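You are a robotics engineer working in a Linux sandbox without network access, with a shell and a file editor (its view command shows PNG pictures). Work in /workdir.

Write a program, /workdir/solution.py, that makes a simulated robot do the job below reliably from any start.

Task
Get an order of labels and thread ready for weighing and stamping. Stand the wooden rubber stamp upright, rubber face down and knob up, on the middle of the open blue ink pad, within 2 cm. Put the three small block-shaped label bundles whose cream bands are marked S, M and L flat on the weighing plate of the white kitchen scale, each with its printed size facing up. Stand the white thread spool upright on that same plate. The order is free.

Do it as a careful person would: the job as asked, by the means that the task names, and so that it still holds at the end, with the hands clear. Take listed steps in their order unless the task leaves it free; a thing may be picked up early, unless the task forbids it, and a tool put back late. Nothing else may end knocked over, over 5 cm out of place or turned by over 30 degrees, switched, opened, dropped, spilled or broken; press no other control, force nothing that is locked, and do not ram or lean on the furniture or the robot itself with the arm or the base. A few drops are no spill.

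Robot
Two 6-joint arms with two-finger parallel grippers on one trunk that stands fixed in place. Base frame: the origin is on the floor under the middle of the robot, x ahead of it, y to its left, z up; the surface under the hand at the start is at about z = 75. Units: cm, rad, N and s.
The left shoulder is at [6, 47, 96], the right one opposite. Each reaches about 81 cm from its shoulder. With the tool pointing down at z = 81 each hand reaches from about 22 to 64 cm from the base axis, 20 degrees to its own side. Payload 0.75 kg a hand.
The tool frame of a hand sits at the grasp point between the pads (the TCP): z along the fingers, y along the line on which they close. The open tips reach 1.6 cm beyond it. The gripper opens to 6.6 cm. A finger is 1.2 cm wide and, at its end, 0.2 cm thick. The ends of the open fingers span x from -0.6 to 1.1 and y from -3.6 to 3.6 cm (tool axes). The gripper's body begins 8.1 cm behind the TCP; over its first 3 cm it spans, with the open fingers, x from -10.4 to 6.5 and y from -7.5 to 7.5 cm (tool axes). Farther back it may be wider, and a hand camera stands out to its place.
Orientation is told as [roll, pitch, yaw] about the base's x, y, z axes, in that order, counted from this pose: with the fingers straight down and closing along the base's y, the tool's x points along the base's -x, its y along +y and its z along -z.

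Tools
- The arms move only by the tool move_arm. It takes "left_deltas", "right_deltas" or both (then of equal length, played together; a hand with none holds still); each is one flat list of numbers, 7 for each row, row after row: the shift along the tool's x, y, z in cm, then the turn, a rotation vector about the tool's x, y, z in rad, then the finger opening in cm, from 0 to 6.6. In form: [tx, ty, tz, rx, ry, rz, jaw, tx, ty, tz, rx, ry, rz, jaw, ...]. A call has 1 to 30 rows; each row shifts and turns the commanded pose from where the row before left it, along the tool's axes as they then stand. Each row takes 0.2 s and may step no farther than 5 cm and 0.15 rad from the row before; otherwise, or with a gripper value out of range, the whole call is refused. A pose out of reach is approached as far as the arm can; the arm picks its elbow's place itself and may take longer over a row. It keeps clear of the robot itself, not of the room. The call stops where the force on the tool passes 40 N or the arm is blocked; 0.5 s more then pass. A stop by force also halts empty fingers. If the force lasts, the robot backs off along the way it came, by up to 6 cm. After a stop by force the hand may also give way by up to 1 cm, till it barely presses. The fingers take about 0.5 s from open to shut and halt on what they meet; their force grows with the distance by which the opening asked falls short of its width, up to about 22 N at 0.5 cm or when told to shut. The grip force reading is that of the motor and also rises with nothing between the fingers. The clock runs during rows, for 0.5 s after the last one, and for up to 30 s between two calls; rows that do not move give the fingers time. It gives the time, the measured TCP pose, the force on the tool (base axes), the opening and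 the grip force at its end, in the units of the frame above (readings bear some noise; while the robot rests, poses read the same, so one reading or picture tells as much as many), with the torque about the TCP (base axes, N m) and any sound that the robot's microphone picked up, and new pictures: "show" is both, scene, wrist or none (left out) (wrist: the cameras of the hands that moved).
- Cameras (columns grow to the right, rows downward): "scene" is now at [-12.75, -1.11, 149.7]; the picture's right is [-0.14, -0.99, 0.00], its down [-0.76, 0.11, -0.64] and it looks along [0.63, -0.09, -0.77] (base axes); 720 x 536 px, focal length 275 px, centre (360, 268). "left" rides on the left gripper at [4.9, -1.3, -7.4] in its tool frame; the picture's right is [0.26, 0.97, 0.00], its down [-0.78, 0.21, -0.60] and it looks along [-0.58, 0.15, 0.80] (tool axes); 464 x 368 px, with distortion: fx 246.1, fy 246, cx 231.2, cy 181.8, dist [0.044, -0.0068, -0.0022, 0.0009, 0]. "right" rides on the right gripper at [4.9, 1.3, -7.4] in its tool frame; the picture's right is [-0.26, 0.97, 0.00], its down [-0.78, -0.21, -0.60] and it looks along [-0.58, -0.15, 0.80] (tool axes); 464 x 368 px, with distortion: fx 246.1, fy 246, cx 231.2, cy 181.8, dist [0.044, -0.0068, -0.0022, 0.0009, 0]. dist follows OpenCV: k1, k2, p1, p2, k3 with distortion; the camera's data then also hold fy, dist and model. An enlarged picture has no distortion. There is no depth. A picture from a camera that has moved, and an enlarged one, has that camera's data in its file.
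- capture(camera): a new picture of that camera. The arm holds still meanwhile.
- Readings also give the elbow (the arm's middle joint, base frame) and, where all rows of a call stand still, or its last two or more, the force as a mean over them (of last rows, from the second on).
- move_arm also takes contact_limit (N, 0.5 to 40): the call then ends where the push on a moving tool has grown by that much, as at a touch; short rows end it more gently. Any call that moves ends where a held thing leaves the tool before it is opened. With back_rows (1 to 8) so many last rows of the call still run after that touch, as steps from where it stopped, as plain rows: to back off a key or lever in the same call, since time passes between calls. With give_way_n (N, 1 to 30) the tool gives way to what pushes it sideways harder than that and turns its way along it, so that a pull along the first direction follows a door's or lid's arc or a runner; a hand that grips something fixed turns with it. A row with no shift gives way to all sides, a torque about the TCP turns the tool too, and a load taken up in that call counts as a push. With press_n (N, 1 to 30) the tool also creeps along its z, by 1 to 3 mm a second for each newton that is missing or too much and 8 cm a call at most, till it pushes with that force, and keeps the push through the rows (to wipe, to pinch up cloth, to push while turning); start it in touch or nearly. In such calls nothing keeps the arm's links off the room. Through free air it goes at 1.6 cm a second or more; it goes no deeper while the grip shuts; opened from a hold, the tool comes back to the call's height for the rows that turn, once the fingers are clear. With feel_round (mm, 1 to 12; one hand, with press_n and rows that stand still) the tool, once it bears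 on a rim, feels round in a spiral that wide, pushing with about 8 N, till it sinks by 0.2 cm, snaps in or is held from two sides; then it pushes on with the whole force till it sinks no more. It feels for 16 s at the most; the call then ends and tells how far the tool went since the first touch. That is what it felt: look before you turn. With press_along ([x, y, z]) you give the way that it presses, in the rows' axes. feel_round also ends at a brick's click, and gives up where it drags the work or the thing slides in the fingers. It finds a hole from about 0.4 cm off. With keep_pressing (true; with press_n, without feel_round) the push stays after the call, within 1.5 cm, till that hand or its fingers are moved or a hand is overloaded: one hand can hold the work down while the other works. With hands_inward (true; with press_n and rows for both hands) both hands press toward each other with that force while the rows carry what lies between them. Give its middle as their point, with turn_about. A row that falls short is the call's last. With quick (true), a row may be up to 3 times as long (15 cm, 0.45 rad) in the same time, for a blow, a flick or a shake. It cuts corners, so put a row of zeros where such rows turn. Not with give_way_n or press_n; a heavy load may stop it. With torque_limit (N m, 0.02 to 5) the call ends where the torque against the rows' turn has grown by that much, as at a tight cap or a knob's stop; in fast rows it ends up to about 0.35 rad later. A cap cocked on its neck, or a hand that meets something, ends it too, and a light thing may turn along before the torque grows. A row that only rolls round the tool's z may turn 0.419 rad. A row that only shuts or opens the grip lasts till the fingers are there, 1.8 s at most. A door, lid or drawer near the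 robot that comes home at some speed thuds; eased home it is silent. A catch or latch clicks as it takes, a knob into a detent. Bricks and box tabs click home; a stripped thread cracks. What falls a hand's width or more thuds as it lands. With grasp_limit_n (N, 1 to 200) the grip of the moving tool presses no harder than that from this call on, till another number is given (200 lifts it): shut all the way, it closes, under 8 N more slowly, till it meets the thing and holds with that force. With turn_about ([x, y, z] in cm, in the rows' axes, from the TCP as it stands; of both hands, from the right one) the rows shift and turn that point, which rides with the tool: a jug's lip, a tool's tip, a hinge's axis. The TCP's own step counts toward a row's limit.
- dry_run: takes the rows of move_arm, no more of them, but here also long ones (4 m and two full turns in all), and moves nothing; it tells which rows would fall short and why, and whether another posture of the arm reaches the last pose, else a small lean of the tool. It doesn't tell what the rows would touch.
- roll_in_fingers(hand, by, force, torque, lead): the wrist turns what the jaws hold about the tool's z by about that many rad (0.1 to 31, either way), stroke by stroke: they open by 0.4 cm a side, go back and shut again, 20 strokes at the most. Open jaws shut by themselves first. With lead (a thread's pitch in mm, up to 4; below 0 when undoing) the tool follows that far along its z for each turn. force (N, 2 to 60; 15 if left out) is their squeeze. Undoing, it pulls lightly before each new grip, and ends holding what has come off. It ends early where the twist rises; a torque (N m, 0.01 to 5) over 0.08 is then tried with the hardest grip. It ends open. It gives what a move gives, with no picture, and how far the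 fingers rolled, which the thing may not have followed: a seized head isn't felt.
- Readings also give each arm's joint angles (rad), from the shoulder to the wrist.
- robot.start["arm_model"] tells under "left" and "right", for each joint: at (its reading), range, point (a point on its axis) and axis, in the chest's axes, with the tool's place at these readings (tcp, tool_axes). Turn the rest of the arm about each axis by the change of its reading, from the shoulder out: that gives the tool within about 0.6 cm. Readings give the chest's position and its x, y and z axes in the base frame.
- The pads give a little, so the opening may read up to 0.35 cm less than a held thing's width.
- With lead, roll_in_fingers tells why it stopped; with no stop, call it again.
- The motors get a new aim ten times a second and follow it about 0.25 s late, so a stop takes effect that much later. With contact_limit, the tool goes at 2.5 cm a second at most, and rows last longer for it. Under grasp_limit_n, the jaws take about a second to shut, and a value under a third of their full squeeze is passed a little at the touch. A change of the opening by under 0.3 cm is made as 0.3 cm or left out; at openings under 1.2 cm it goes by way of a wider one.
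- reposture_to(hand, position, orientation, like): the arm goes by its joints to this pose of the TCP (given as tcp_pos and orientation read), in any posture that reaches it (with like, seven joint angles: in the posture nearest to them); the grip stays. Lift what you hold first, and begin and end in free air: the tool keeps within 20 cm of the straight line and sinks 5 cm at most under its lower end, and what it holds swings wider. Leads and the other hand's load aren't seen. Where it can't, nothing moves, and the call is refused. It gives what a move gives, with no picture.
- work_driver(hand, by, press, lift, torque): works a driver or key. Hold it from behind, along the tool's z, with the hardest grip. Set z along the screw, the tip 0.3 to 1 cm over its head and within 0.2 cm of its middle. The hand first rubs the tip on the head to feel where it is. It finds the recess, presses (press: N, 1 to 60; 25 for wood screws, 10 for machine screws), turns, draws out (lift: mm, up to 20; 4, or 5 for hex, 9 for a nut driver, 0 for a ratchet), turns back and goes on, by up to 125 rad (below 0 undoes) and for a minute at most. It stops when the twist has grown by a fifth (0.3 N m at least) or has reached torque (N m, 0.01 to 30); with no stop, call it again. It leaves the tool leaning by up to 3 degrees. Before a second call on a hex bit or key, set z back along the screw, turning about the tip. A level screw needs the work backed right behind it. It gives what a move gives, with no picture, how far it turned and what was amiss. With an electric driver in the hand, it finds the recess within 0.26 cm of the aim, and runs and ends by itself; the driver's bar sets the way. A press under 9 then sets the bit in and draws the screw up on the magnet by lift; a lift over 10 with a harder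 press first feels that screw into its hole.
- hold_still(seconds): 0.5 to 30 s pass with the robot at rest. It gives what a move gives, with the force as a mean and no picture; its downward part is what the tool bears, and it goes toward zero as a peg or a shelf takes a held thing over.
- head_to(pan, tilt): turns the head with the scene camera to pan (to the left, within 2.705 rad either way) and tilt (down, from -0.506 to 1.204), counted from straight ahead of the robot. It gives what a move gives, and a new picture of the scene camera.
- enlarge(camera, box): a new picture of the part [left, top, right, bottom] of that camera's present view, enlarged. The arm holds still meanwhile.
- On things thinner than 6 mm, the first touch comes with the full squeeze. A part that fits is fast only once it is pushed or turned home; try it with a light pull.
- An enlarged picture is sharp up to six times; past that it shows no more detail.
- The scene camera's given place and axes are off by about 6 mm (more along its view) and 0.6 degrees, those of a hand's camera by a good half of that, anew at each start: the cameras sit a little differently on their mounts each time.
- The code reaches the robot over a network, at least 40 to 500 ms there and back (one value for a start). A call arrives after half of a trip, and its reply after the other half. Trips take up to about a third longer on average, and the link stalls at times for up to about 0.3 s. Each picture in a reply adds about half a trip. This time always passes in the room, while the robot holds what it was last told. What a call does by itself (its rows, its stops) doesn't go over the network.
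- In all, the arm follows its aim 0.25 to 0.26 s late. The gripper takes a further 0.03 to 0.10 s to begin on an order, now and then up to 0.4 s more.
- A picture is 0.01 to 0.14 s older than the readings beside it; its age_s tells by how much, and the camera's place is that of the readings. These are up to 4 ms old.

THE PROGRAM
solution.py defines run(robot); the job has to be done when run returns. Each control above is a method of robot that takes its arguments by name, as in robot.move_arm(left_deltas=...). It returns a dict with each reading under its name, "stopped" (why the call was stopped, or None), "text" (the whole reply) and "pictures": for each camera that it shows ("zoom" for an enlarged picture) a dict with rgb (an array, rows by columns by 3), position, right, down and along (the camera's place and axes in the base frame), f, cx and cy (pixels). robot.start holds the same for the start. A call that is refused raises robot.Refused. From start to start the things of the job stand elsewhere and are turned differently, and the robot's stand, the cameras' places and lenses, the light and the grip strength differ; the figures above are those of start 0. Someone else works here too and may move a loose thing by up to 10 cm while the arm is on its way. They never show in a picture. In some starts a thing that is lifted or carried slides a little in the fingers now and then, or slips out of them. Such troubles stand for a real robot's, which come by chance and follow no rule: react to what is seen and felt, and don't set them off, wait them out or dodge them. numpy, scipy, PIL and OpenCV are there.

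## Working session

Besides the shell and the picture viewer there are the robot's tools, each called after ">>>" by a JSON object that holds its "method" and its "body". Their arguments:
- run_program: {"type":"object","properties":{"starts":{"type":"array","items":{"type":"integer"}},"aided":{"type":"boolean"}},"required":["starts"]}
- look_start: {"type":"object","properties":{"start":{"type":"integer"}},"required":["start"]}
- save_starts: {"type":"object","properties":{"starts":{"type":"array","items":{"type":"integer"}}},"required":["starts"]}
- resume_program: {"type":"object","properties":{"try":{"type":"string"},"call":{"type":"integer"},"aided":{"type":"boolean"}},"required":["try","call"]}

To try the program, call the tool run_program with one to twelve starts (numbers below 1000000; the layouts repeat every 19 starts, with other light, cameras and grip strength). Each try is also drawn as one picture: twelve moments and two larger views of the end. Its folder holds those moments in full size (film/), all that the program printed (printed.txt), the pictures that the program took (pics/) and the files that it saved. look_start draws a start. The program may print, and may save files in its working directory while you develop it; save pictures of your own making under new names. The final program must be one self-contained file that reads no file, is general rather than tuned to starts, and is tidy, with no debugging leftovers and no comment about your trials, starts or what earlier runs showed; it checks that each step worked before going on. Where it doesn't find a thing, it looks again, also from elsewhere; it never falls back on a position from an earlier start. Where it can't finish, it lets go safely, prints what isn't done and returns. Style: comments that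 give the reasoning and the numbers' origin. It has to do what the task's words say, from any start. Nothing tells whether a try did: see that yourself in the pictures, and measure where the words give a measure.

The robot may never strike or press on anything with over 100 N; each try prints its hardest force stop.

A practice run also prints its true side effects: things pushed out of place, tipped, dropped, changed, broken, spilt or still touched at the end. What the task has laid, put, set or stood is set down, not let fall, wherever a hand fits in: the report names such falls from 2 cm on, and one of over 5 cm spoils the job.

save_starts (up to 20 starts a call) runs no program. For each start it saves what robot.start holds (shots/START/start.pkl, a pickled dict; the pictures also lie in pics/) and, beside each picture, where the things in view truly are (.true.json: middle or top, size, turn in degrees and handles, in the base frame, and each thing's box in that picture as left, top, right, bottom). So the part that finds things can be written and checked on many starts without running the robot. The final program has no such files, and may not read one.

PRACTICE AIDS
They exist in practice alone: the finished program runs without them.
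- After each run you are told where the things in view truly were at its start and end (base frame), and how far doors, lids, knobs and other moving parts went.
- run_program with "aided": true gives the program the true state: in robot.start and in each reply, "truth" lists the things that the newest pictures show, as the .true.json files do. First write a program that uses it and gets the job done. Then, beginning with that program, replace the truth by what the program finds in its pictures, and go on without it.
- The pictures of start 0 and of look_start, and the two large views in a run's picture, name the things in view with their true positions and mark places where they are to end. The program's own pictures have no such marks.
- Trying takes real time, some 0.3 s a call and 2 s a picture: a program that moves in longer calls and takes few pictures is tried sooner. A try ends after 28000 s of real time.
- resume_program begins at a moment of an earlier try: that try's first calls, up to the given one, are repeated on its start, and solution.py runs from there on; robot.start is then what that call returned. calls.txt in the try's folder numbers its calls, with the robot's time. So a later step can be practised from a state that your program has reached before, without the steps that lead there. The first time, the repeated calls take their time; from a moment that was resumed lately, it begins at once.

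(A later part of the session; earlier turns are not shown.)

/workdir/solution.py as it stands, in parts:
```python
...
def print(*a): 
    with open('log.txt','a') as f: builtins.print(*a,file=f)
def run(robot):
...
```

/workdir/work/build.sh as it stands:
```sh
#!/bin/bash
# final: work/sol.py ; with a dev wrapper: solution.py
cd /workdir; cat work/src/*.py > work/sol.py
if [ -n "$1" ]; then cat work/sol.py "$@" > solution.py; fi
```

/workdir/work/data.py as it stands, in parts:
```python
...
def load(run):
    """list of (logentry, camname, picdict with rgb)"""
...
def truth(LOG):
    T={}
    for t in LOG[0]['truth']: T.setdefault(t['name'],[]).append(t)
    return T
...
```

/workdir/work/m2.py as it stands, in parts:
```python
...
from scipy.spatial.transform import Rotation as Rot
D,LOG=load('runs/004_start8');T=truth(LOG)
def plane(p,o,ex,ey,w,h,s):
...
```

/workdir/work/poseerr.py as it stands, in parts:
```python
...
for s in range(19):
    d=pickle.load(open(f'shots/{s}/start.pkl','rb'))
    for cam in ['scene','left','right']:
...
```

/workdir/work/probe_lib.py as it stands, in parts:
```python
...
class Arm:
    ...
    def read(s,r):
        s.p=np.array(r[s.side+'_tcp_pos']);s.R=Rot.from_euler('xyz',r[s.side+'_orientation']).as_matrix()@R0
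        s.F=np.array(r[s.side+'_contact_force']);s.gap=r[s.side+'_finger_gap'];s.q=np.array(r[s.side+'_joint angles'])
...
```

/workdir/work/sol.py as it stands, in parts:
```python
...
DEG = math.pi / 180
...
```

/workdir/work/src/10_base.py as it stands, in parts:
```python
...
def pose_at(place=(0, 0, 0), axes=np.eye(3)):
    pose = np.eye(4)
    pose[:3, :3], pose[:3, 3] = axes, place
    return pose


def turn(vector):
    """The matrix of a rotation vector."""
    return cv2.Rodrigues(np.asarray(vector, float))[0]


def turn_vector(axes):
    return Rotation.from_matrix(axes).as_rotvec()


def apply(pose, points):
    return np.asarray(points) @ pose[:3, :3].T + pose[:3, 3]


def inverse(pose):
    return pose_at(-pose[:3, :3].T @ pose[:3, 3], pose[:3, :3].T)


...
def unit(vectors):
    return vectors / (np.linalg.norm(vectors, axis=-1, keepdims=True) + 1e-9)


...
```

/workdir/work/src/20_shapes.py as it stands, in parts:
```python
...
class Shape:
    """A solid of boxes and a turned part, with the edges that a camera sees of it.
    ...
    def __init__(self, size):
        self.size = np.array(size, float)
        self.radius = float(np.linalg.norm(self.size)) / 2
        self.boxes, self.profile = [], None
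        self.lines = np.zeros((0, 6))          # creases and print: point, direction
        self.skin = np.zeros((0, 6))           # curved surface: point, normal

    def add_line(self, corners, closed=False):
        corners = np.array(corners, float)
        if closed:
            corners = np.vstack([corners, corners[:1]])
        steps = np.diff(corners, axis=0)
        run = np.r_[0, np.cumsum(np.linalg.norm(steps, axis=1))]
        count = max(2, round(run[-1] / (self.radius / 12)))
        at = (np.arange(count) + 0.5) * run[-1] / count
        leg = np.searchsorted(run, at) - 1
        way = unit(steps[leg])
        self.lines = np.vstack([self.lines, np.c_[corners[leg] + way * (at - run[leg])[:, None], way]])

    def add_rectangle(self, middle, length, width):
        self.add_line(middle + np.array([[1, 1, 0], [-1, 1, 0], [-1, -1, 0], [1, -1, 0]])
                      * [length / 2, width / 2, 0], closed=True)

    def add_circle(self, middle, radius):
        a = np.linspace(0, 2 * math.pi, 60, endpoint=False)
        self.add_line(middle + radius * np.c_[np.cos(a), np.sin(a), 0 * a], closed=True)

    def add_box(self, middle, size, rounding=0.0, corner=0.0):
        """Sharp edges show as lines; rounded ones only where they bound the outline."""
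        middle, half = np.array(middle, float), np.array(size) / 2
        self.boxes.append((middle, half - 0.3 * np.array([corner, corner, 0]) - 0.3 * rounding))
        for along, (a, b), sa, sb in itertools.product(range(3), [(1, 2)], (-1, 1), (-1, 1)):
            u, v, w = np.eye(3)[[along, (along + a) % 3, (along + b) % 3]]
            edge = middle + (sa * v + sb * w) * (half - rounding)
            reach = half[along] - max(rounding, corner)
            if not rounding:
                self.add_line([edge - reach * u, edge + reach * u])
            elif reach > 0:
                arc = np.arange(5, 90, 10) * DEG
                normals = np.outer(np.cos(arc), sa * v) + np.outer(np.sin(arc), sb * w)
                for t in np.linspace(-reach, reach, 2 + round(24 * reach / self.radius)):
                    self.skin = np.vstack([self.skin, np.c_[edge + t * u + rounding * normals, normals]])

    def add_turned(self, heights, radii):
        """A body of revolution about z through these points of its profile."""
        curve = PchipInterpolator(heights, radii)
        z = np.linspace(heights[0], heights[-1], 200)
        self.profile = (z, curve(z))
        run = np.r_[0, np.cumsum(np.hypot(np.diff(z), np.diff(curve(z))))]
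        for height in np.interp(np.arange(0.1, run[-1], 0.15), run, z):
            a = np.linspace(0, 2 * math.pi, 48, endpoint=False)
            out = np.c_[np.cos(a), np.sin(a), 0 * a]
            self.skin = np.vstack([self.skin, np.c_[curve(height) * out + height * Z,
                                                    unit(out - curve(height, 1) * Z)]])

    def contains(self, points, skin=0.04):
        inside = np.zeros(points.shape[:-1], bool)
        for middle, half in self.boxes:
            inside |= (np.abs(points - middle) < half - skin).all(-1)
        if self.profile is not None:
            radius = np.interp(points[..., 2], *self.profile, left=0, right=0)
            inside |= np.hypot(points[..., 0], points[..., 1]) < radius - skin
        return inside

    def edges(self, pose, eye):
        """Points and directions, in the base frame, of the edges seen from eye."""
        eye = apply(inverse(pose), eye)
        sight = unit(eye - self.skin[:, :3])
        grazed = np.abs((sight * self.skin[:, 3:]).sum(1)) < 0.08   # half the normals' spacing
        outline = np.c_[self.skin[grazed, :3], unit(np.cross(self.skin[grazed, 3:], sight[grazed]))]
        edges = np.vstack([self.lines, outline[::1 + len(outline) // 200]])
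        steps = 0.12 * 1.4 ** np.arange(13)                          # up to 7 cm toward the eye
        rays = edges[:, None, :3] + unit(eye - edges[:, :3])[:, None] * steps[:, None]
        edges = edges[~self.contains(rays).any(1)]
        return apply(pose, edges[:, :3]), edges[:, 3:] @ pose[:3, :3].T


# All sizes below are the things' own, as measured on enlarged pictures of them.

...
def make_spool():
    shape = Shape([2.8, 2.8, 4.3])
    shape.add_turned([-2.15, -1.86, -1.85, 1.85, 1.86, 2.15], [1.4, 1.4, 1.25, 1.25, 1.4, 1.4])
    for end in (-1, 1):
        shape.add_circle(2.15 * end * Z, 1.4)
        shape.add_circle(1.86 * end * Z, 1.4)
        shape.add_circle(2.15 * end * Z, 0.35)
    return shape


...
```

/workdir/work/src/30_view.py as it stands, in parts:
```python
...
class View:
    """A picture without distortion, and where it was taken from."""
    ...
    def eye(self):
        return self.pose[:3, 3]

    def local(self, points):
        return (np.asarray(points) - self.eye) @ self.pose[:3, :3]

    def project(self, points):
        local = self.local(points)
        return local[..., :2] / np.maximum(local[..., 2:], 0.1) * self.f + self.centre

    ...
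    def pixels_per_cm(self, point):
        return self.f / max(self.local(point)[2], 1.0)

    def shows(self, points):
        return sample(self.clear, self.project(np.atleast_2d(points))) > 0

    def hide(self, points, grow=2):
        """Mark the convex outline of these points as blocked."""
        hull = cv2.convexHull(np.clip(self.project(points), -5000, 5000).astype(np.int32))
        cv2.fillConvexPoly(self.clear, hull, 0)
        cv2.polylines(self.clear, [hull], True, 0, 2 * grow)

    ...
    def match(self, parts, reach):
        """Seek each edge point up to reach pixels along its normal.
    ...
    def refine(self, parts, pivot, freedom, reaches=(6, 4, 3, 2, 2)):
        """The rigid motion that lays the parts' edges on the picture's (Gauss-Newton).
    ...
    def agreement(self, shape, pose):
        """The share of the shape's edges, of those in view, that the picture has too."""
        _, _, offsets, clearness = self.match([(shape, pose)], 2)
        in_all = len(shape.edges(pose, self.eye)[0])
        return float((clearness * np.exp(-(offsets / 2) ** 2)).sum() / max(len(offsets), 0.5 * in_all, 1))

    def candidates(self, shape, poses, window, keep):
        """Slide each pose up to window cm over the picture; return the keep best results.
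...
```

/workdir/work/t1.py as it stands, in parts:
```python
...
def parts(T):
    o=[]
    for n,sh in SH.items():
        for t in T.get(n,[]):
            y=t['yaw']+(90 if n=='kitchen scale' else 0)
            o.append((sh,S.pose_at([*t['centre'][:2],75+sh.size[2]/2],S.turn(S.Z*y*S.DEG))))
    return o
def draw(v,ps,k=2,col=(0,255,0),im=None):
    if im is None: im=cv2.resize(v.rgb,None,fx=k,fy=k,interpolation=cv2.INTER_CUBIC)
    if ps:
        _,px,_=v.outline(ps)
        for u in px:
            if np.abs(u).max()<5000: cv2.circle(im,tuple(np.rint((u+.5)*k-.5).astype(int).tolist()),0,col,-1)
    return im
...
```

View /workdir/work/a.png

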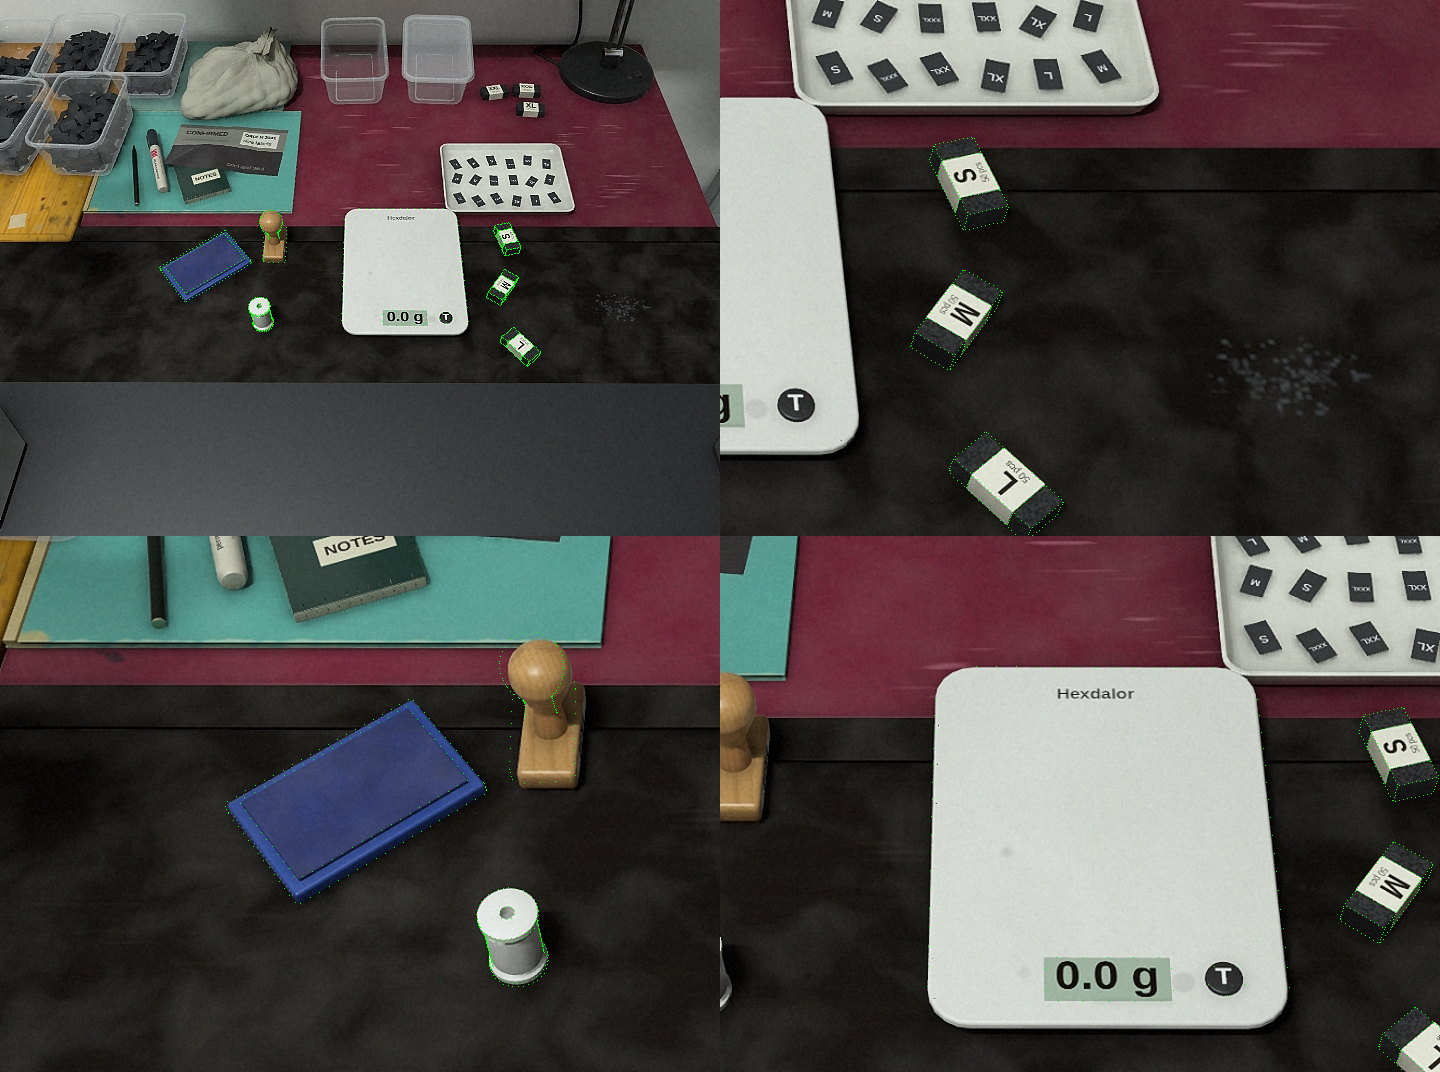

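```bash
cd /workdir; python3 - <<'EOF'
import re
s=open('work/src/20_shapes.py').read()
s=s.replace("""        self.skin = np.zeros((0, 6))           # curved surface: point, normal
""","""        self.skin = np.zeros((0, 2, 6))        # curved surface: neighbouring (point, normal) pairs
        self.spacing = self.radius / 16        # of the edge points
""")
s=s.replace("round(run[-1] / (self.radius / 12))","round(run[-1] / self.spacing)")
s=s.replace("""                arc = np.arange(5, 90, 10) * DEG
""","""                arc = np.linspace(0, math.pi / 2, 4)
""")
s=s.replace("""                for t in np.linspace(-reach, reach, 2 + round(24 * reach / self.radius)):
                    self.skin = np.vstack([self.skin, np.c_[edge + t * u + rounding * normals, normals]])
""","""                self.add_skin([np.c_[edge + t * u + rounding * normals, normals]
                               for t in np.linspace(-reach, reach, 2 + round(2 * reach / self.spacing))])
""")
s=s.replace("""    def add_box(self""","""    def add_skin(self, strips):
        strips = np.array(strips)
        pairs = np.stack([strips[:, :-1], strips[:, 1:]], axis=2)
        self.skin = np.vstack([self.skin, pairs.reshape(-1, 2, 6)])

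    def add_box(self""")
a=s.index("        for height in np.interp(np.arange(0.1");b=s.index("    def contains")
s=s[:a]+"""        a = np.linspace(0, 2 * math.pi, 41)
        out = np.c_[np.cos(a), np.sin(a), 0 * a]
        rings = np.array([np.c_[curve(height) * out + height * Z, unit(out - curve(height, 1) * Z)]
                          for height in np.interp(np.arange(0.1, run[-1], self.spacing), run, z)])
        self.add_skin(rings)
        self.add_skin(rings.swapaxes(0, 1))

"""+s[b:]
a=s.index("        sight = unit(eye - self.skin");b=s.index("        steps = 0.12 * 1.4")
s=s[:a]+"""        # A curved surface has its outline where it turns from facing the eye to facing away.
        facing = ((eye - self.skin[..., :3]) * self.skin[..., 3:]).sum(-1)
        turning = facing[:, 0] * facing[:, 1] < 0
        share = np.abs(facing[turning, ::-1]) / np.abs(facing[turning]).sum(1, keepdims=True)
        outline = (self.skin[turning] * share[..., None]).sum(1)
        outline[:, 3:] = unit(np.cross(outline[:, 3:], eye - outline[:, :3]))
        _, spread = np.unique(np.floor(outline[:, :3] / self.spacing) @ [1e4, 1e2, 1], return_index=True)
        edges = np.vstack([self.lines, outline[spread]])
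"""+s[b:]
s=s.replace("shape.add_turned([-2.15, -1.86, -1.85, 1.85, 1.86, 2.15], [1.4, 1.4, 1.25, 1.25, 1.4, 1.4])","shape.add_turned([-2.15, -1.86, -1.85, 1.85, 1.86, 2.15], [1.4, 1.4, 1.25, 1.25, 1.4, 1.4])")
open('work/src/20_shapes.py','w').write(s)
s=open('work/src/30_view.py').read()
s+='''    def locate(self, shape, poses, window, freedom, keep=4):
        """(agreement, pose) of the best fits near these poses, the best first."""
        first = max(6, round(shape.radius * self.pixels_per_cm(poses[0][:3, 3]) / 12))
        fits = [self.refine([(shape, pose)], pose[:3, 3], freedom, (first, first * 2 // 3, 4, 3, 2, 2)) @ pose
                for pose in self.candidates(shape, poses, window, keep)]
        return sorted(((self.agreement(shape, pose), pose) for pose in fits), key=lambda item: -item[0])

'''
open('work/src/30_view.py','w').write(s)
EOF
work/build.sh
cat > work/t2.py <<'EOF'
# true hand-camera poses from all things in view
from t1 import *
import sys
FING=np.array([[-.6,0,1.9],[1.4,0,1.9],[-.6,.5,1.9],[1.4,.5,1.9],[-1.9,0,-5],[3.4,0,-4.5],[-1.9,2.4,-4],[3.4,2.4,-4]])
def tcp(e,side): return S.pose_at(e[side+'_tcp_pos'],Rot.from_euler('xyz',e[side+'_orientation']).as_matrix()@np.diag([-1.,1,-1]))
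def handview(e,c,p):
    v=S.View(p);t=tcp(e,c);g=e[c+'_finger_gap']/2-.3
    for s in(-1,1): v.hide(S.apply(t,(FING+[0,g,0])*[1,s,1]),4)
    return v,t
def truepose(v,P):
    P=[(s,p) for s,p in P if v.local(p[:3,3])[2]>5 and np.abs(v.project(p[:3,3])-v.centre).max()<420]
    best=None;rng=np.random.default_rng(0)
    inits=[np.eye(4)]
    for s,p in P:
        if v.shows(p[:3,3])[0]:
            for a,q in v.locate(s,[S.pose_at(p[:3,3],S.turn(S.Z*d*S.DEG)@p[:3,:3]) for d in(0,-6,6)],0.13*np.linalg.norm(p[:3,3]-v.eye)+1,[1,1,1,0,0,.1],2)[:1]:
                r=np.cross(S.unit(p[:3,3]-v.eye),S.unit(q[:3,3]-v.eye))
                for sp in(0,-3,3):
                    inits.append(S.pose_at(v.eye,S.turn(S.unit(q[:3,3]-v.eye)*sp*S.DEG)@S.turn(r))@S.pose_at(-v.eye))
    for M0 in inits:
        M=v.refine([(s,M0@p) for s,p in P],v.eye,[1,1,1,.1,.1,.1],(16,12,9,6,4,3,2,2))@M0
        _,_,o,c=v.match([(s,M@p) for s,p in P],2);sc=(c*np.exp(-(o/1.5)**2)).sum()
        if best is None or sc>best[0]:best=(sc,len(o),M)
    return best,P
if __name__=='__main__':
    ims=[];OUT=[]
    for run in['003_start0','003_start1','003_start4','003_start13']:
        D,LOG=load('runs/'+run);T=truth(LOG);P0=parts(T)
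        for e,c,p in D:
            if c not in('left','right'):continue
            v,t=handview(e,c,p)
            (sc,n,M),P=truepose(v,P0)
            true=S.inverse(M)@t
            OUT.append((run,c,e,t,true,sc,n,p['file']))
            az=np.arctan2(t[1,3]-(47 if c=='left' else -47),t[0,3]-6);A=S.turn(-az*S.Z)
            if run in sys.argv: print(run[4:],c[0],e['tag'][:6].ljust(6),'%3d/%3d'%(sc,n),'rot',A@np.degrees(S.turn_vector(true[:3,:3]@t[:3,:3].T)),'t',A@(true[:3,3]-t[:3,3]),np.array(e[c+'_joint angles'])[[0,1,3,4,5,6]])
            if run=='003_start4':
                im=draw(v,[(s,M@q) for s,q in P],1);im[v.clear==0]//=2;im[v.clear==0]+=np.array([0,0,50],np.uint8);ims.append(im)
    pickle.dump(OUT,open('work/true_poses.pkl','wb'))
    ims=ims[1:11:2]+ims[12:22:2]
    cv2.imwrite('work/a.png',np.vstack([np.hstack(ims[i:i+5]) for i in(0,5)])[...,::-1])
EOF
python3 work/t2.py 003_start0 003_start4
```

```text
start0 r start  207/439 rot [ 5.54 -0.96 -2.  ] t [-0.04  0.39 -0.32] [ 0.71  0.12  1.46 -0.    1.57  0.71]
start0 l start  322/529 rot [-0.54  1.06  0.34] t [-0.36  0.23 -0.31] [1.06 0.32 1.16 0.   1.68 1.06]
start0 r scale  225/429 rot [ 5.25 -0.83 -2.28] t [-0.2   0.07 -0.13] [ 0.9   0.48  1.36 -0.    1.29  0.  ]
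start0 r scale  146/321 rot [ 4.34 -0.38 -2.98] t [-0.01  0.25 -0.12] [ 0.91  0.54  1.42 -0.    1.18  0.  ]
start0 r scale  151/267 rot [ 4.74 -0.13 -2.95] t [-0.12  0.17 -0.22] [ 1.    0.44  1.57 -0.07  1.09  0.82]
start0 r scale  449/878 rot [ 4.47 -0.66 -3.01] t [-0.04  0.39 -0.12] [ 0.9   0.28  1.7  -0.01  1.17 -0.7 ]
start0 r label  101/204 rot [ 3.83 -0.42 -3.32] t [ 0.14  0.12 -0.72] [0.59 0.48 1.49 0.   1.17 0.33]
start0 r label  113/199 rot [ 4.01  0.51 -3.92] t [ 0.04 -0.19 -0.17] [0.59 0.59 1.53 0.   1.01 0.33]
start0 r label  274/522 rot [ 4.33 -2.   -3.43] t [-0.41  0.32 -0.02] [ 0.74  0.34  1.76 -0.    1.06  1.39]
start0 r label  237/441 rot [ 5.17 -2.29 -4.37] t [-0.39 -0.12 -0.09] [ 0.75  0.44  1.82 -0.    0.87  1.39]
start0 r label  303/591 rot [ 4.48 -0.86 -3.66] t [-0.18  0.22 -0.25] [ 0.92  0.13  2.06 -0.01  0.96  0.23]
start0 r label  290/611 rot [ 2.89 -0.85 -4.63] t [-0.15  0.02 -0.31] [ 0.92  0.26  2.13 -0.01  0.74  0.23]
start0 l scale  167/298 rot [-0.65  1.77  0.24] t [-0.12  0.35 -0.2 ] [1.01 0.74 0.89 0.   1.43 0.01]
start0 l scale  150/255 rot [-1.45  0.92  0.19] t [-0.25  0.53 -0.35] [1.01 0.78 0.98 0.   1.3  0.01]
start0 l scale   96/151 rot [-0.44  1.73  0.87] t [-0.08  0.27 -0.33] [ 1.12  0.69  1.15 -0.12  1.21  0.83]
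start0 l scale  311/583 rot [-0.83  1.08  0.45] t [-0.07  0.27 -0.33] [ 1.    0.51  1.35  0.05  1.24 -0.72]
start0 l thread 340/537 rot [-0.08  0.89  0.39] t [-0.2   0.06 -0.41] [ 0.92  0.25  1.67  0.01  1.23 -0.01]
start0 l thread 300/476 rot [-0.25  1.1   0.43] t [-0.15  0.16 -0.29] [ 0.92  0.3   1.79  0.01  1.03 -0.01]
start0 l rubber 117/166 rot [-0.73  0.71  0.41] t [-0.47  0.22 -0.14] [ 0.72  0.52  1.2   0.01  1.42 -0.01]
start0 l rubber 101/144 rot [-0.63  0.25  0.67] t [-0.44  0.24  0.01] [ 0.72  0.59  1.3   0.01  1.24 -0.01]
start0 l ink pa 213/291 rot [-0.93  1.09  0.23] t [-0.15  0.21 -0.22] [ 0.6   0.27  1.65  0.01  1.25 -0.01]
start0 l ink pa 155/229 rot [-0.55  0.38  0.56] t [-0.3   0.18 -0.27] [ 0.6   0.33  1.76  0.01  1.04 -0.01]
start4 r start  334/654 rot [-1.32  2.11  0.32] t [ 0.13 -0.41  0.01] [0.92 0.39 1.14 0.   1.63 0.92]
start4 l start  243/365 rot [-0.16 -0.6  -0.22] t [-0.45  0.29 -0.39] [0.52 0.26 1.41 0.   1.48 0.52]
start4 r scale   50/ 57 rot [-1.62  2.35  0.51] t [-0.23 -0.19 -0.37] [0.82 0.73 0.91 0.   1.31 0.01]
start4 r scale   46/ 53 rot [-1.72  2.39  0.74] t [-0.18 -0.12 -0.3 ] [0.82 0.78 0.98 0.   1.2  0.01]
start4 r scale  162/248 rot [-1.67  2.03  0.49] t [ 0.09 -0.19 -0.26] [ 0.94  0.7   1.16 -0.21  1.13  0.88]
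start4 r scale  390/564 rot [-1.28  2.4   1.11] t [-0.3  -0.31 -0.47] [ 0.75  0.54  1.33  0.14  1.18 -0.81]
start4 r label  122/199 rot [-0.41  1.48  0.9 ] t [ 0.01 -0.19 -0.19] [0.45 0.71 1.08 0.01 1.35 0.96]
start4 r label  122/194 rot [0.05 1.12 0.77] t [-0.01 -0.08 -0.06] [0.45 0.8  1.14 0.01 1.19 0.96]
start4 r label  356/610 rot [-1.61  2.26  1.05] t [-0.36 -0.37 -0.12] [ 0.67  0.55  1.42  0.    1.19 -0.73]
start4 r label  228/405 rot [-1.68  2.22  1.22] t [-0.42 -0.31 -0.1 ] [ 0.67  0.61  1.49  0.01  1.03 -0.73]
start4 r label  361/637 rot [-1.56  2.1   1.67] t [-0.3  -0.16 -0.01] [ 0.5   0.18  1.99  0.01  0.98 -0.3 ]
start4 r label  355/610 rot [-1.02  1.74  1.79] t [-0.32 -0.15 -0.01] [ 0.5   0.29  2.06  0.01  0.77 -0.29]
start4 l scale   46/ 56 rot [ 0.6   0.55 -0.06] t [ 0.02  0.03 -0.16] [ 0.82  0.75  0.88 -0.01  1.33  0.  ]
start4 l scale   44/ 53 rot [ 0.35  0.89 -0.27] t [ 0.07  0.06 -0.02] [ 0.82  0.79  0.97 -0.01  1.19  0.01]
start4 l scale   55/ 72 rot [ 0.5   0.63 -0.24] t [ 0.14 -0.1  -0.19] [ 0.94  0.7   1.15 -0.21  1.13  0.89]
start4 l scale  281/667 rot [-0.36 -0.25 -0.07] t [ 0.05  0.18 -0.69] [ 0.76  0.54  1.32  0.13  1.19 -0.81]
start4 l thread 239/359 rot [ 0.89  0.18 -0.41] t [-0.22 -0.07 -0.27] [ 0.41  0.38  1.48  0.01  1.29 -0.01]
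start4 l thread 203/319 rot [ 0.96 -0.06 -0.45] t [-0.25 -0.08 -0.18] [ 0.41  0.43  1.59  0.01  1.1  -0.01]
start4 l rubber 257/396 rot [ 0.08 -0.14 -0.67] t [-0.35  0.19 -0.09] [ 0.68  0.34  1.53  0.    1.29 -0.01]
start4 l rubber 207/420 rot [ 1.35 -0.02 -0.1 ] t [-0.25 -0.06 -0.23] [ 0.68  0.39  1.64  0.    1.09 -0.01]
start4 l ink pa 244/326 rot [0.83 0.15 0.07] t [-0.25 -0.04 -0.24] [ 0.2   0.29  1.56  0.01  1.28 -0.01]
start4 l ink pa 201/280 rot [0.42 0.03 0.02] t [-0.28  0.07 -0.16] [ 0.2   0.37  1.67  0.01  1.08 -0.  ]
```

View /workdir/work/a.png

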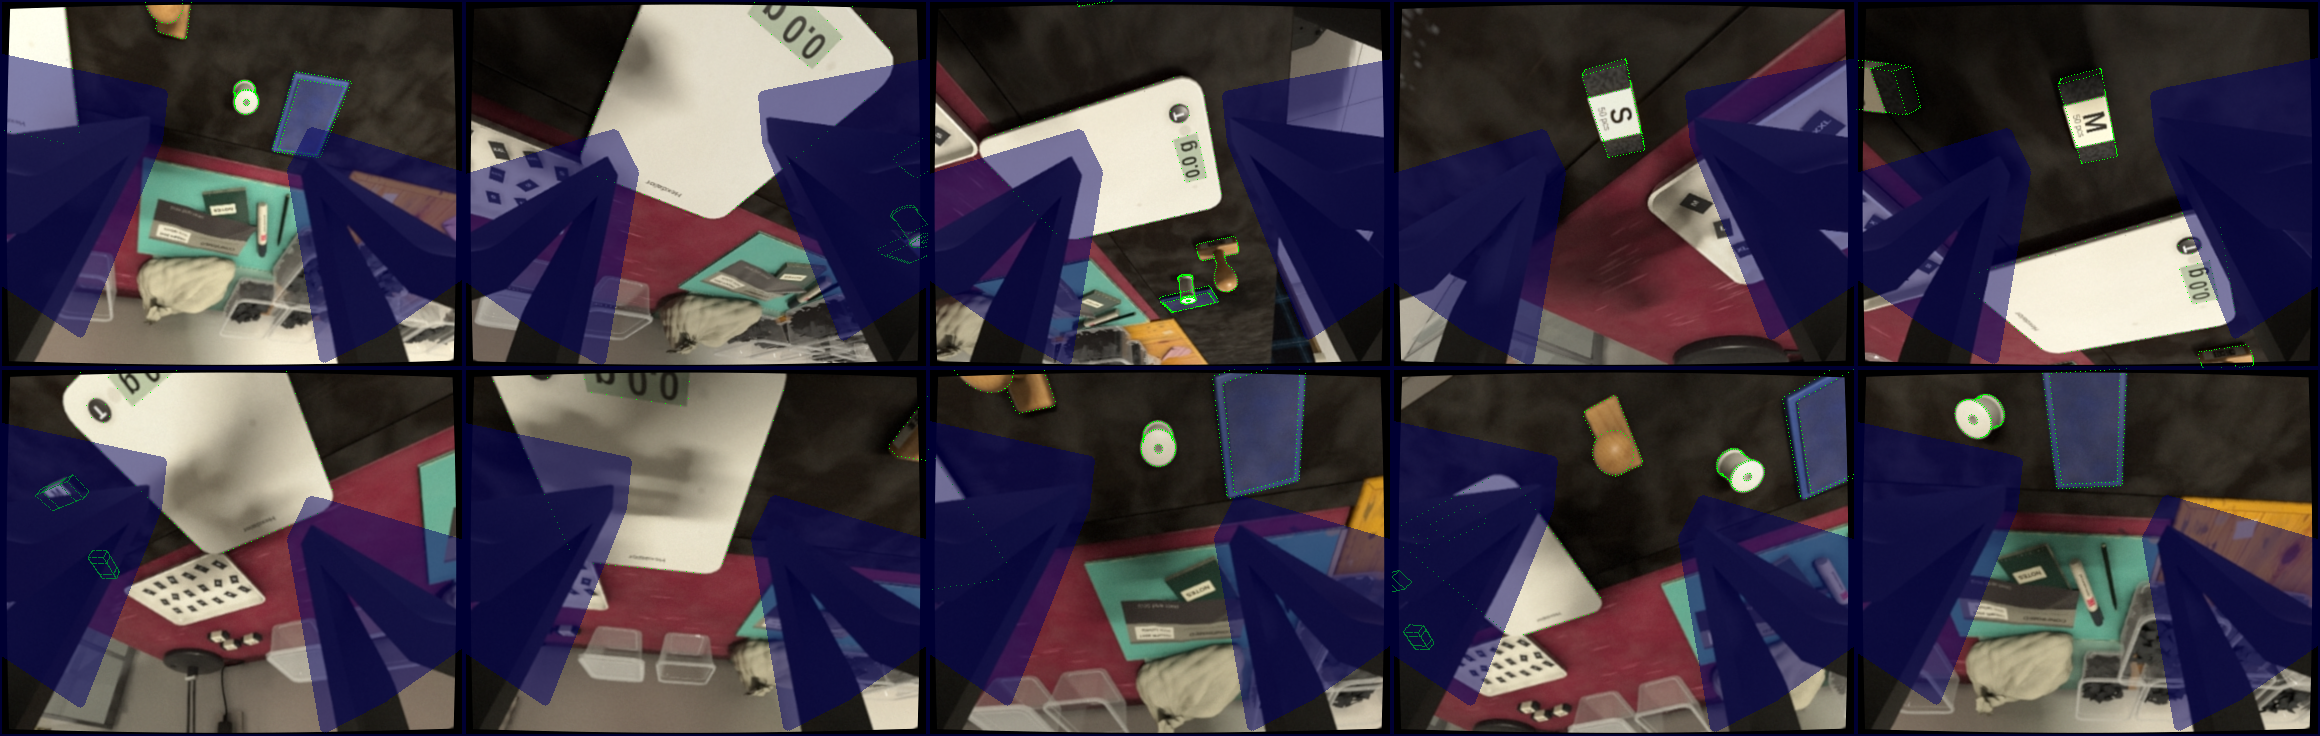

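```bash
cd /workdir; cat > work/t3.py <<'EOF'
from t2 import *
from scipy.optimize import least_squares
# finger silhouette model: x0,x1 at tip; slopes of -x edge, +x edge; thickness slope
def fpts(m,gap):
    x0,x1,s0,s1,sy,th=m;P=[];W=[]
    for s in(-1,1):
        for a,b,n in[((x0,0,1.6),(x0-s0*4.5,0,1.6-4.5),18),((x1,th,1.6),(x1+s1*2.5,th+sy*2.5,1.6-2.5),12),((x0,0,1.6),(x1,0,1.6),0)]:
            if n==0:continue
            a=(np.array(a)+[0,gap/2,0])*[1,s,1];b=(np.array(b)+[0,gap/2,0])*[1,s,1]
            P+=list(a+(b-a)*((np.arange(n)+.5)/n)[:,None]);W+=[S.unit(b-a)]*n
        a=(np.array([x0,0,1.6])+[0,gap/2,0])*[1,s,1];b=(np.array([x1,0,1.6])+[0,gap/2,0])*[1,s,1]
        P+=list(a+(b-a)*((np.arange(6)+.5)/6)[:,None]);W+=[S.unit(b-a)]*6
    return np.array(P),np.array(W)
class F:
    def __init__(s,m,gap):s.P,s.W=fpts(m,gap)
    def edges(s,pose,eye):return S.apply(pose,s.P),s.W@pose[:3,:3].T
G={}
for s in range(19):
    d=pickle.load(open(f'shots/{s}/start.pkl','rb'))
    for c in('left','right'):G[s,c]=[(S.View(d['pictures'][c]),tcp(d,c),d[c+'_finger_gap'])]
for run,s in[('003_start0',0),('003_start1',1),('003_start4',4),('003_start13',13),('004_start8',8),('002_start0',0)][:5]:
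    for e,c,p in load('runs/'+run)[0]:
        if c in('left','right') and e['tag'] in('scale','jaw'):G[s,c].append((S.View(p),tcp(e,c),e[c+'_finger_gap']))
m=np.array([-.1,.95,.22,.25,.2,.2]);off={k:np.zeros(3) for k in G}
def score(k,o):
    t=0
    for v,T,g in G[k]:
        _,_,d,c=v.match([(F(m,g),T@S.pose_at(o))],2);t+=(c*np.exp(-(d/1.5)**2)).sum()
    return t
rng=np.random.default_rng(0)
for it in range(5):
    if it in(0,2):
      for k in G:
        v,T,g=G[k][0];C=[off[k]]
        for i in range(25):
            T0=T@S.pose_at(rng.normal(0,.35,3));M=v.refine([(F(m,g),T0)],T0[:3,3],[.5,.5,.5,0,0,0],(12,8,5,3,2))
            C.append((S.inverse(T)@M@T0)[:3,3])
        off[k]=max(C,key=lambda o:score(k,o))
    obs=[]
    for k in G:
        for v,T,g in G[k]:
            f=F(m,g);po=T@S.pose_at(off[k]);P,_=f.edges(po,0);pts,n,d,c=v.match([(f,po)],4)
            idx=[int(np.argmin(np.abs(P-q).sum(1))) for q in pts]
            obs.append((k,v,T,g,idx,n,(v.project(pts)*n).sum(1)+d,c))
    K=list(G)
    def res(x):
        mm=np.r_[x[:5],.2];O=x[5:].reshape(-1,3);r=[O.ravel()/.35];cache={}
        for k,v,T,g,idx,n,tg,c in obs:
            if g not in cache:cache[g]=fpts(mm,g)[0]
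            r.append(((v.project(S.apply(T,cache[g][idx]+O[K.index(k)]))*n).sum(1)-tg)*c*.7)
        return np.concatenate(r)
    r=least_squares(res,np.r_[m[:5],np.ravel([off[k] for k in K])],loss='soft_l1',max_nfev=12)
    m=np.r_[r.x[:5],.2];O=r.x[5:].reshape(-1,3);off=dict(zip(K,O))
    print(it,np.round(m,3).tolist(),O.mean(0),O.std(0),np.median(np.abs(r.fun)))
print(O[0::2].mean(0),O[1::2].mean(0),np.abs(O).max(0))
ims=[]
for k in[(8,'right'),(1,'left'),(5,'left')]:
    for v,T,g in G[k][:5]: ims.append(draw(v,[(F(m,g),T@S.pose_at(off[k]))],1))
cv2.imwrite('work/a.png',np.vstack([np.hstack(ims[1:5]),np.hstack(ims[7:11])])[...,::-1])
pickle.dump(off,open('work/mount.pkl','wb'))
EOF
time python3 work/t3.py
```

```text
0 [-0.092, 0.837, 0.2, 0.245, 0.3, 0.2] [-0.01 -0.02 -0.07] [0.28 0.24 0.35] 0.2886672977421397
1 [-0.113, 0.831, 0.186, 0.239, 0.335, 0.2] [-0.01 -0.02 -0.07] [0.28 0.24 0.36] 0.36726761160752497
2 [-0.118, 0.83, 0.183, 0.241, 0.331, 0.2] [-0.01 -0.02 -0.07] [0.28 0.24 0.36] 0.391163593035592
3 [-0.121, 0.831, 0.18, 0.243, 0.324, 0.2] [-0.01 -0.02 -0.07] [0.28 0.24 0.36] 0.41522620092200063
4 [-0.122, 0.831, 0.179, 0.244, 0.322, 0.2] [-0.01 -0.02 -0.07] [0.28 0.24 0.36] 0.41900714112790194
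[ 0.01 -0.09 -0.12] [-0.03  0.06 -0.03] [0.86 0.55 0.93]
real	0m17.916s
user	0m22.086s
sys	0m0.470s
```

View /workdir/work/a.png

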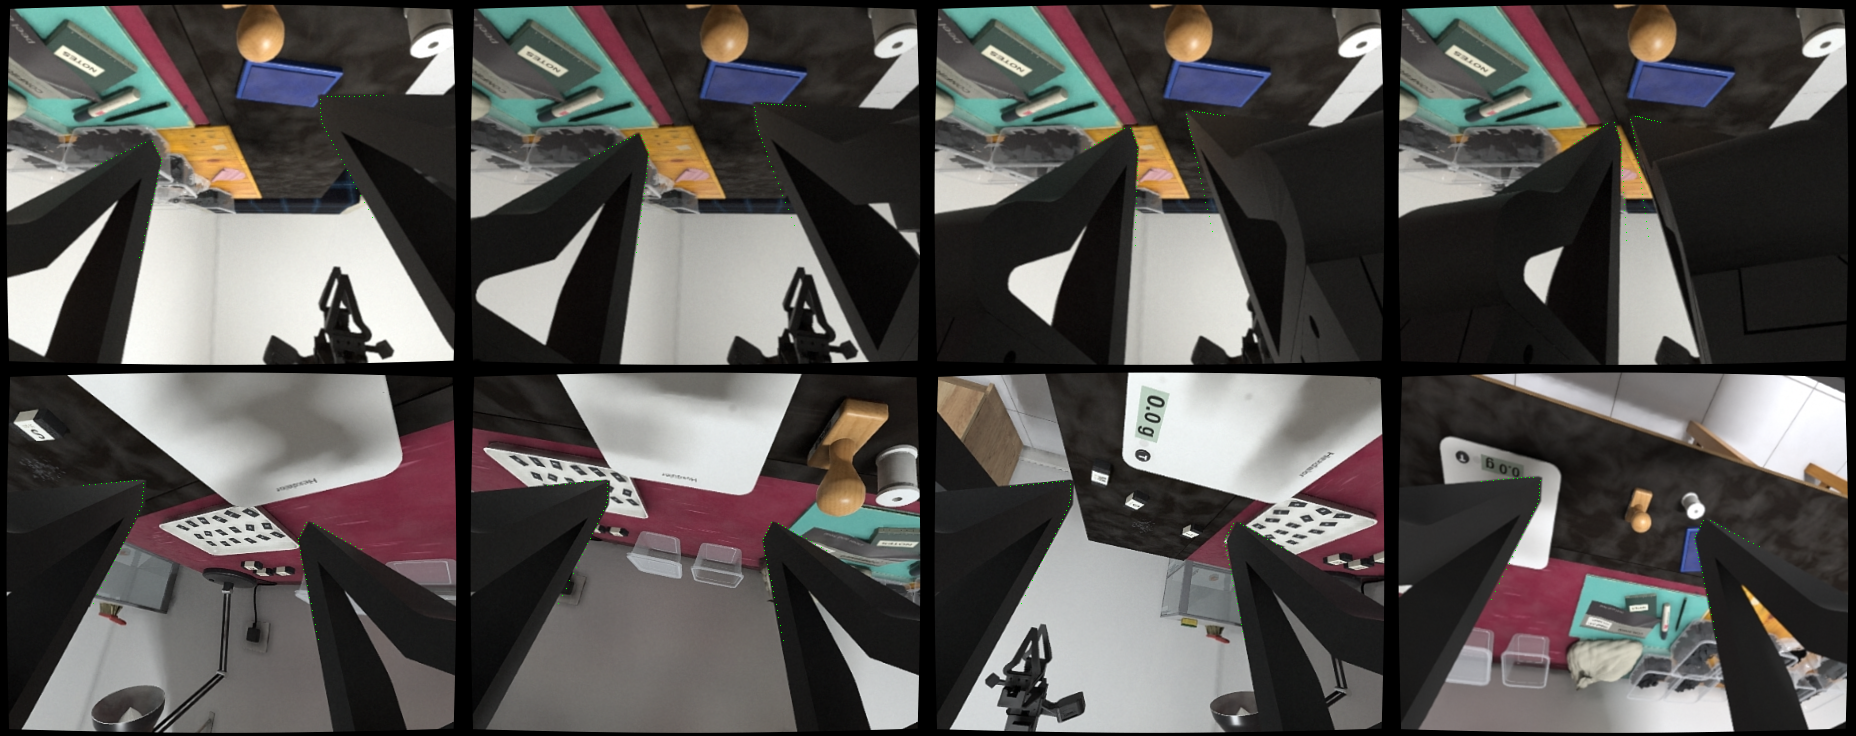

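```bash
cd /workdir; cat > work/t4.py <<'EOF'
from t2 import *
def stamp(m):
    s=S.Shape([6.2,3.2,7.8]);z0,z1,ro,r0,zn,rn,r2,r3,r4,r5=m
    s.add_box([0,0,(z0+z1)/2],[6.2,3.2,z1-z0],rounding=ro);s.add_turned([z1,zn,1.3,2.2,3.0,3.5,3.9],[r0,rn,r2,r3,r4,r5,0]);return s
def spool(m):
    rt,f,h,R=m;s=S.Shape([2.8,2.8,4.3]);s.add_turned([-2.15,-f-.01,-f,f,f+.01,2.15],[R,R,rt,rt,R,R])
    for e in(-1,1):s.add_circle(2.15*e*S.Z,R);s.add_circle((f+.01)*e*S.Z,R);s.add_circle(2.15*e*S.Z,h)
    return s
def pad(m):
    h,ro,a,b,z=m;s=S.Shape([11,7.2,1.15]);s.add_box([0,0,h/2-.575],[11,7.2,h],rounding=ro);s.add_rectangle(z*S.Z,a,b);return s
def bundle(m):
    B,w,h,L=m;s=S.Shape([L,w,h]);s.add_box([0,0,0],s.size)
    for x in(-B/2,B/2):s.add_line(np.array([[0,1,1],[0,-1,1],[0,-1,-1],[0,1,-1]])*s.size/2+x*S.X,closed=True)
    return s
def scale(m):
    t,co,dx,dw,dl,bx,by,br=m;s=S.Shape([22,17,1.8]);s.add_box([0,0,.9-t/2],[22,17,t],rounding=t/2-.01,corner=co);s.add_rectangle([dx,0,.9],dw,dl);s.add_circle([bx,by,1.1],br);return s
SET={'stamp':(S.STAMP,stamp,[-3.5,-2.1,.25,.87,-.4,.72,1.42,1.58,1.38,.9]),'spool':(S.SPOOL,spool,[1.25,1.85,.35,1.4]),'pad':(S.PAD,pad,[.95,.2,9.8,6,.55]),'bundle':(S.BUNDLE,bundle,[2.56,2.24,1.36,4.8]),'scale':(S.SCALE,scale,[.5,2.2,-8.5,2.4,6,-8.6,-5.5,.88])}
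V=[]
for run in['003_start0','003_start1','003_start4','003_start13','004_start8']:
    D,LOG=load('runs/'+run);P=parts(truth(LOG))
    for e,c,p in D:
        if c=='zoom' and p['f']>1000 and e['tag']!='hand':V.append((S.View(p),P,[1,1,.3,0,0,.1]))
        elif c=='zoom' and p['position'][2]<120:V.append((S.View(p),P,[1,1,1,.05,.05,.1]))
        elif c=='left' and e['tag'] in('rubber stamp','thread spool','scale'):V.append((handview(e,c,p)[0],P,[1,1,1,.04,.04,.1]))
for name,(sh,mk,m) in SET.items():
    O=[]
    for v,P,fr in V:
        if name in('bundle','scale','pad') and v.f<1000:continue
        for s,po in P:
            if s is sh and v.shows(po[:3,3])[0] and v.pixels_per_cm(po[:3,3])>11:
                a,q=v.locate(sh,[po@S.pose_at(axes=S.turn(S.Z*d*S.DEG)) for d in(0,5,-5)],3,fr,6)[0]
                if a>.4:O.append([v,q,fr])
    def sc(m,upd=False):
        s=mk(m);t=[]
        for o in O:
            v,q,fr=o;q=v.refine([(s,q)],q[:3,3],np.array(fr)*.2,(3,2))@q
            if upd:o[1]=q
            _,_,d,c=v.match([(s,q)],3);t.append((c*np.exp(-(d/1.2)**2)).mean())
        return np.mean(t)
    m=np.array(m);b=sc(m,True);b0=b
    for st in(.1,.05,.05,.025):
        for i in range(len(m)):
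            for sg in(1,-1):
                while 1:
                    n=m.copy();n[i]+=sg*st
                    if name=='stamp' and i==2 and n[i]<.1:break
                    x=sc(n)
                    if x>b+.001:m,b=n,x
                    else:break
        b=sc(m,True)
    print(name,len(O),'%.2f->%.2f'%(b0,b),np.round(m,3).tolist())
EOF
time python3 work/t4.py
```

```text
stamp 22 0.60->0.64 [-3.625, -2.2, 0.3, 0.97, -0.7, 0.745, 1.395, 1.605, 1.405, 0.85]Traceback (most recent call last):
  File "/workdir/work/t4.py", line 47, in <module>
    x=sc(n)
  File "/workdir/work/t4.py", line 34, in sc
    s=mk(m);t=[]
  File "/workdir/work/t4.py", line 6, in spool
    rt,f,h,R=m;s=S.Shape([2.8,2.8,4.3]);s.add_turned([-2.15,-f-.01,-f,f,f+.01,2.15],[R,R,rt,rt,R,R])
                                        ~~~~~~~~~~~~^^^^^^^^^^^^^^^^^^^^^^^^^^^^^^^^^^^^^^^^^^^^^^^^
  File "/workdir/work/sol.py", line 128, in add_turned
    curve = PchipInterpolator(heights, radii)
    x, _, y, axis, _ = prepare_input(x, y, axis)
                       ~~~~~~~~~~~~~^^^^^^^^^^^^
    raise ValueError("`x` must be strictly increasing sequence.")
ValueError: `x` must be strictly increasing sequence.

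real	0m8.771s
user	0m8.795s
sys	0m0.205s
```

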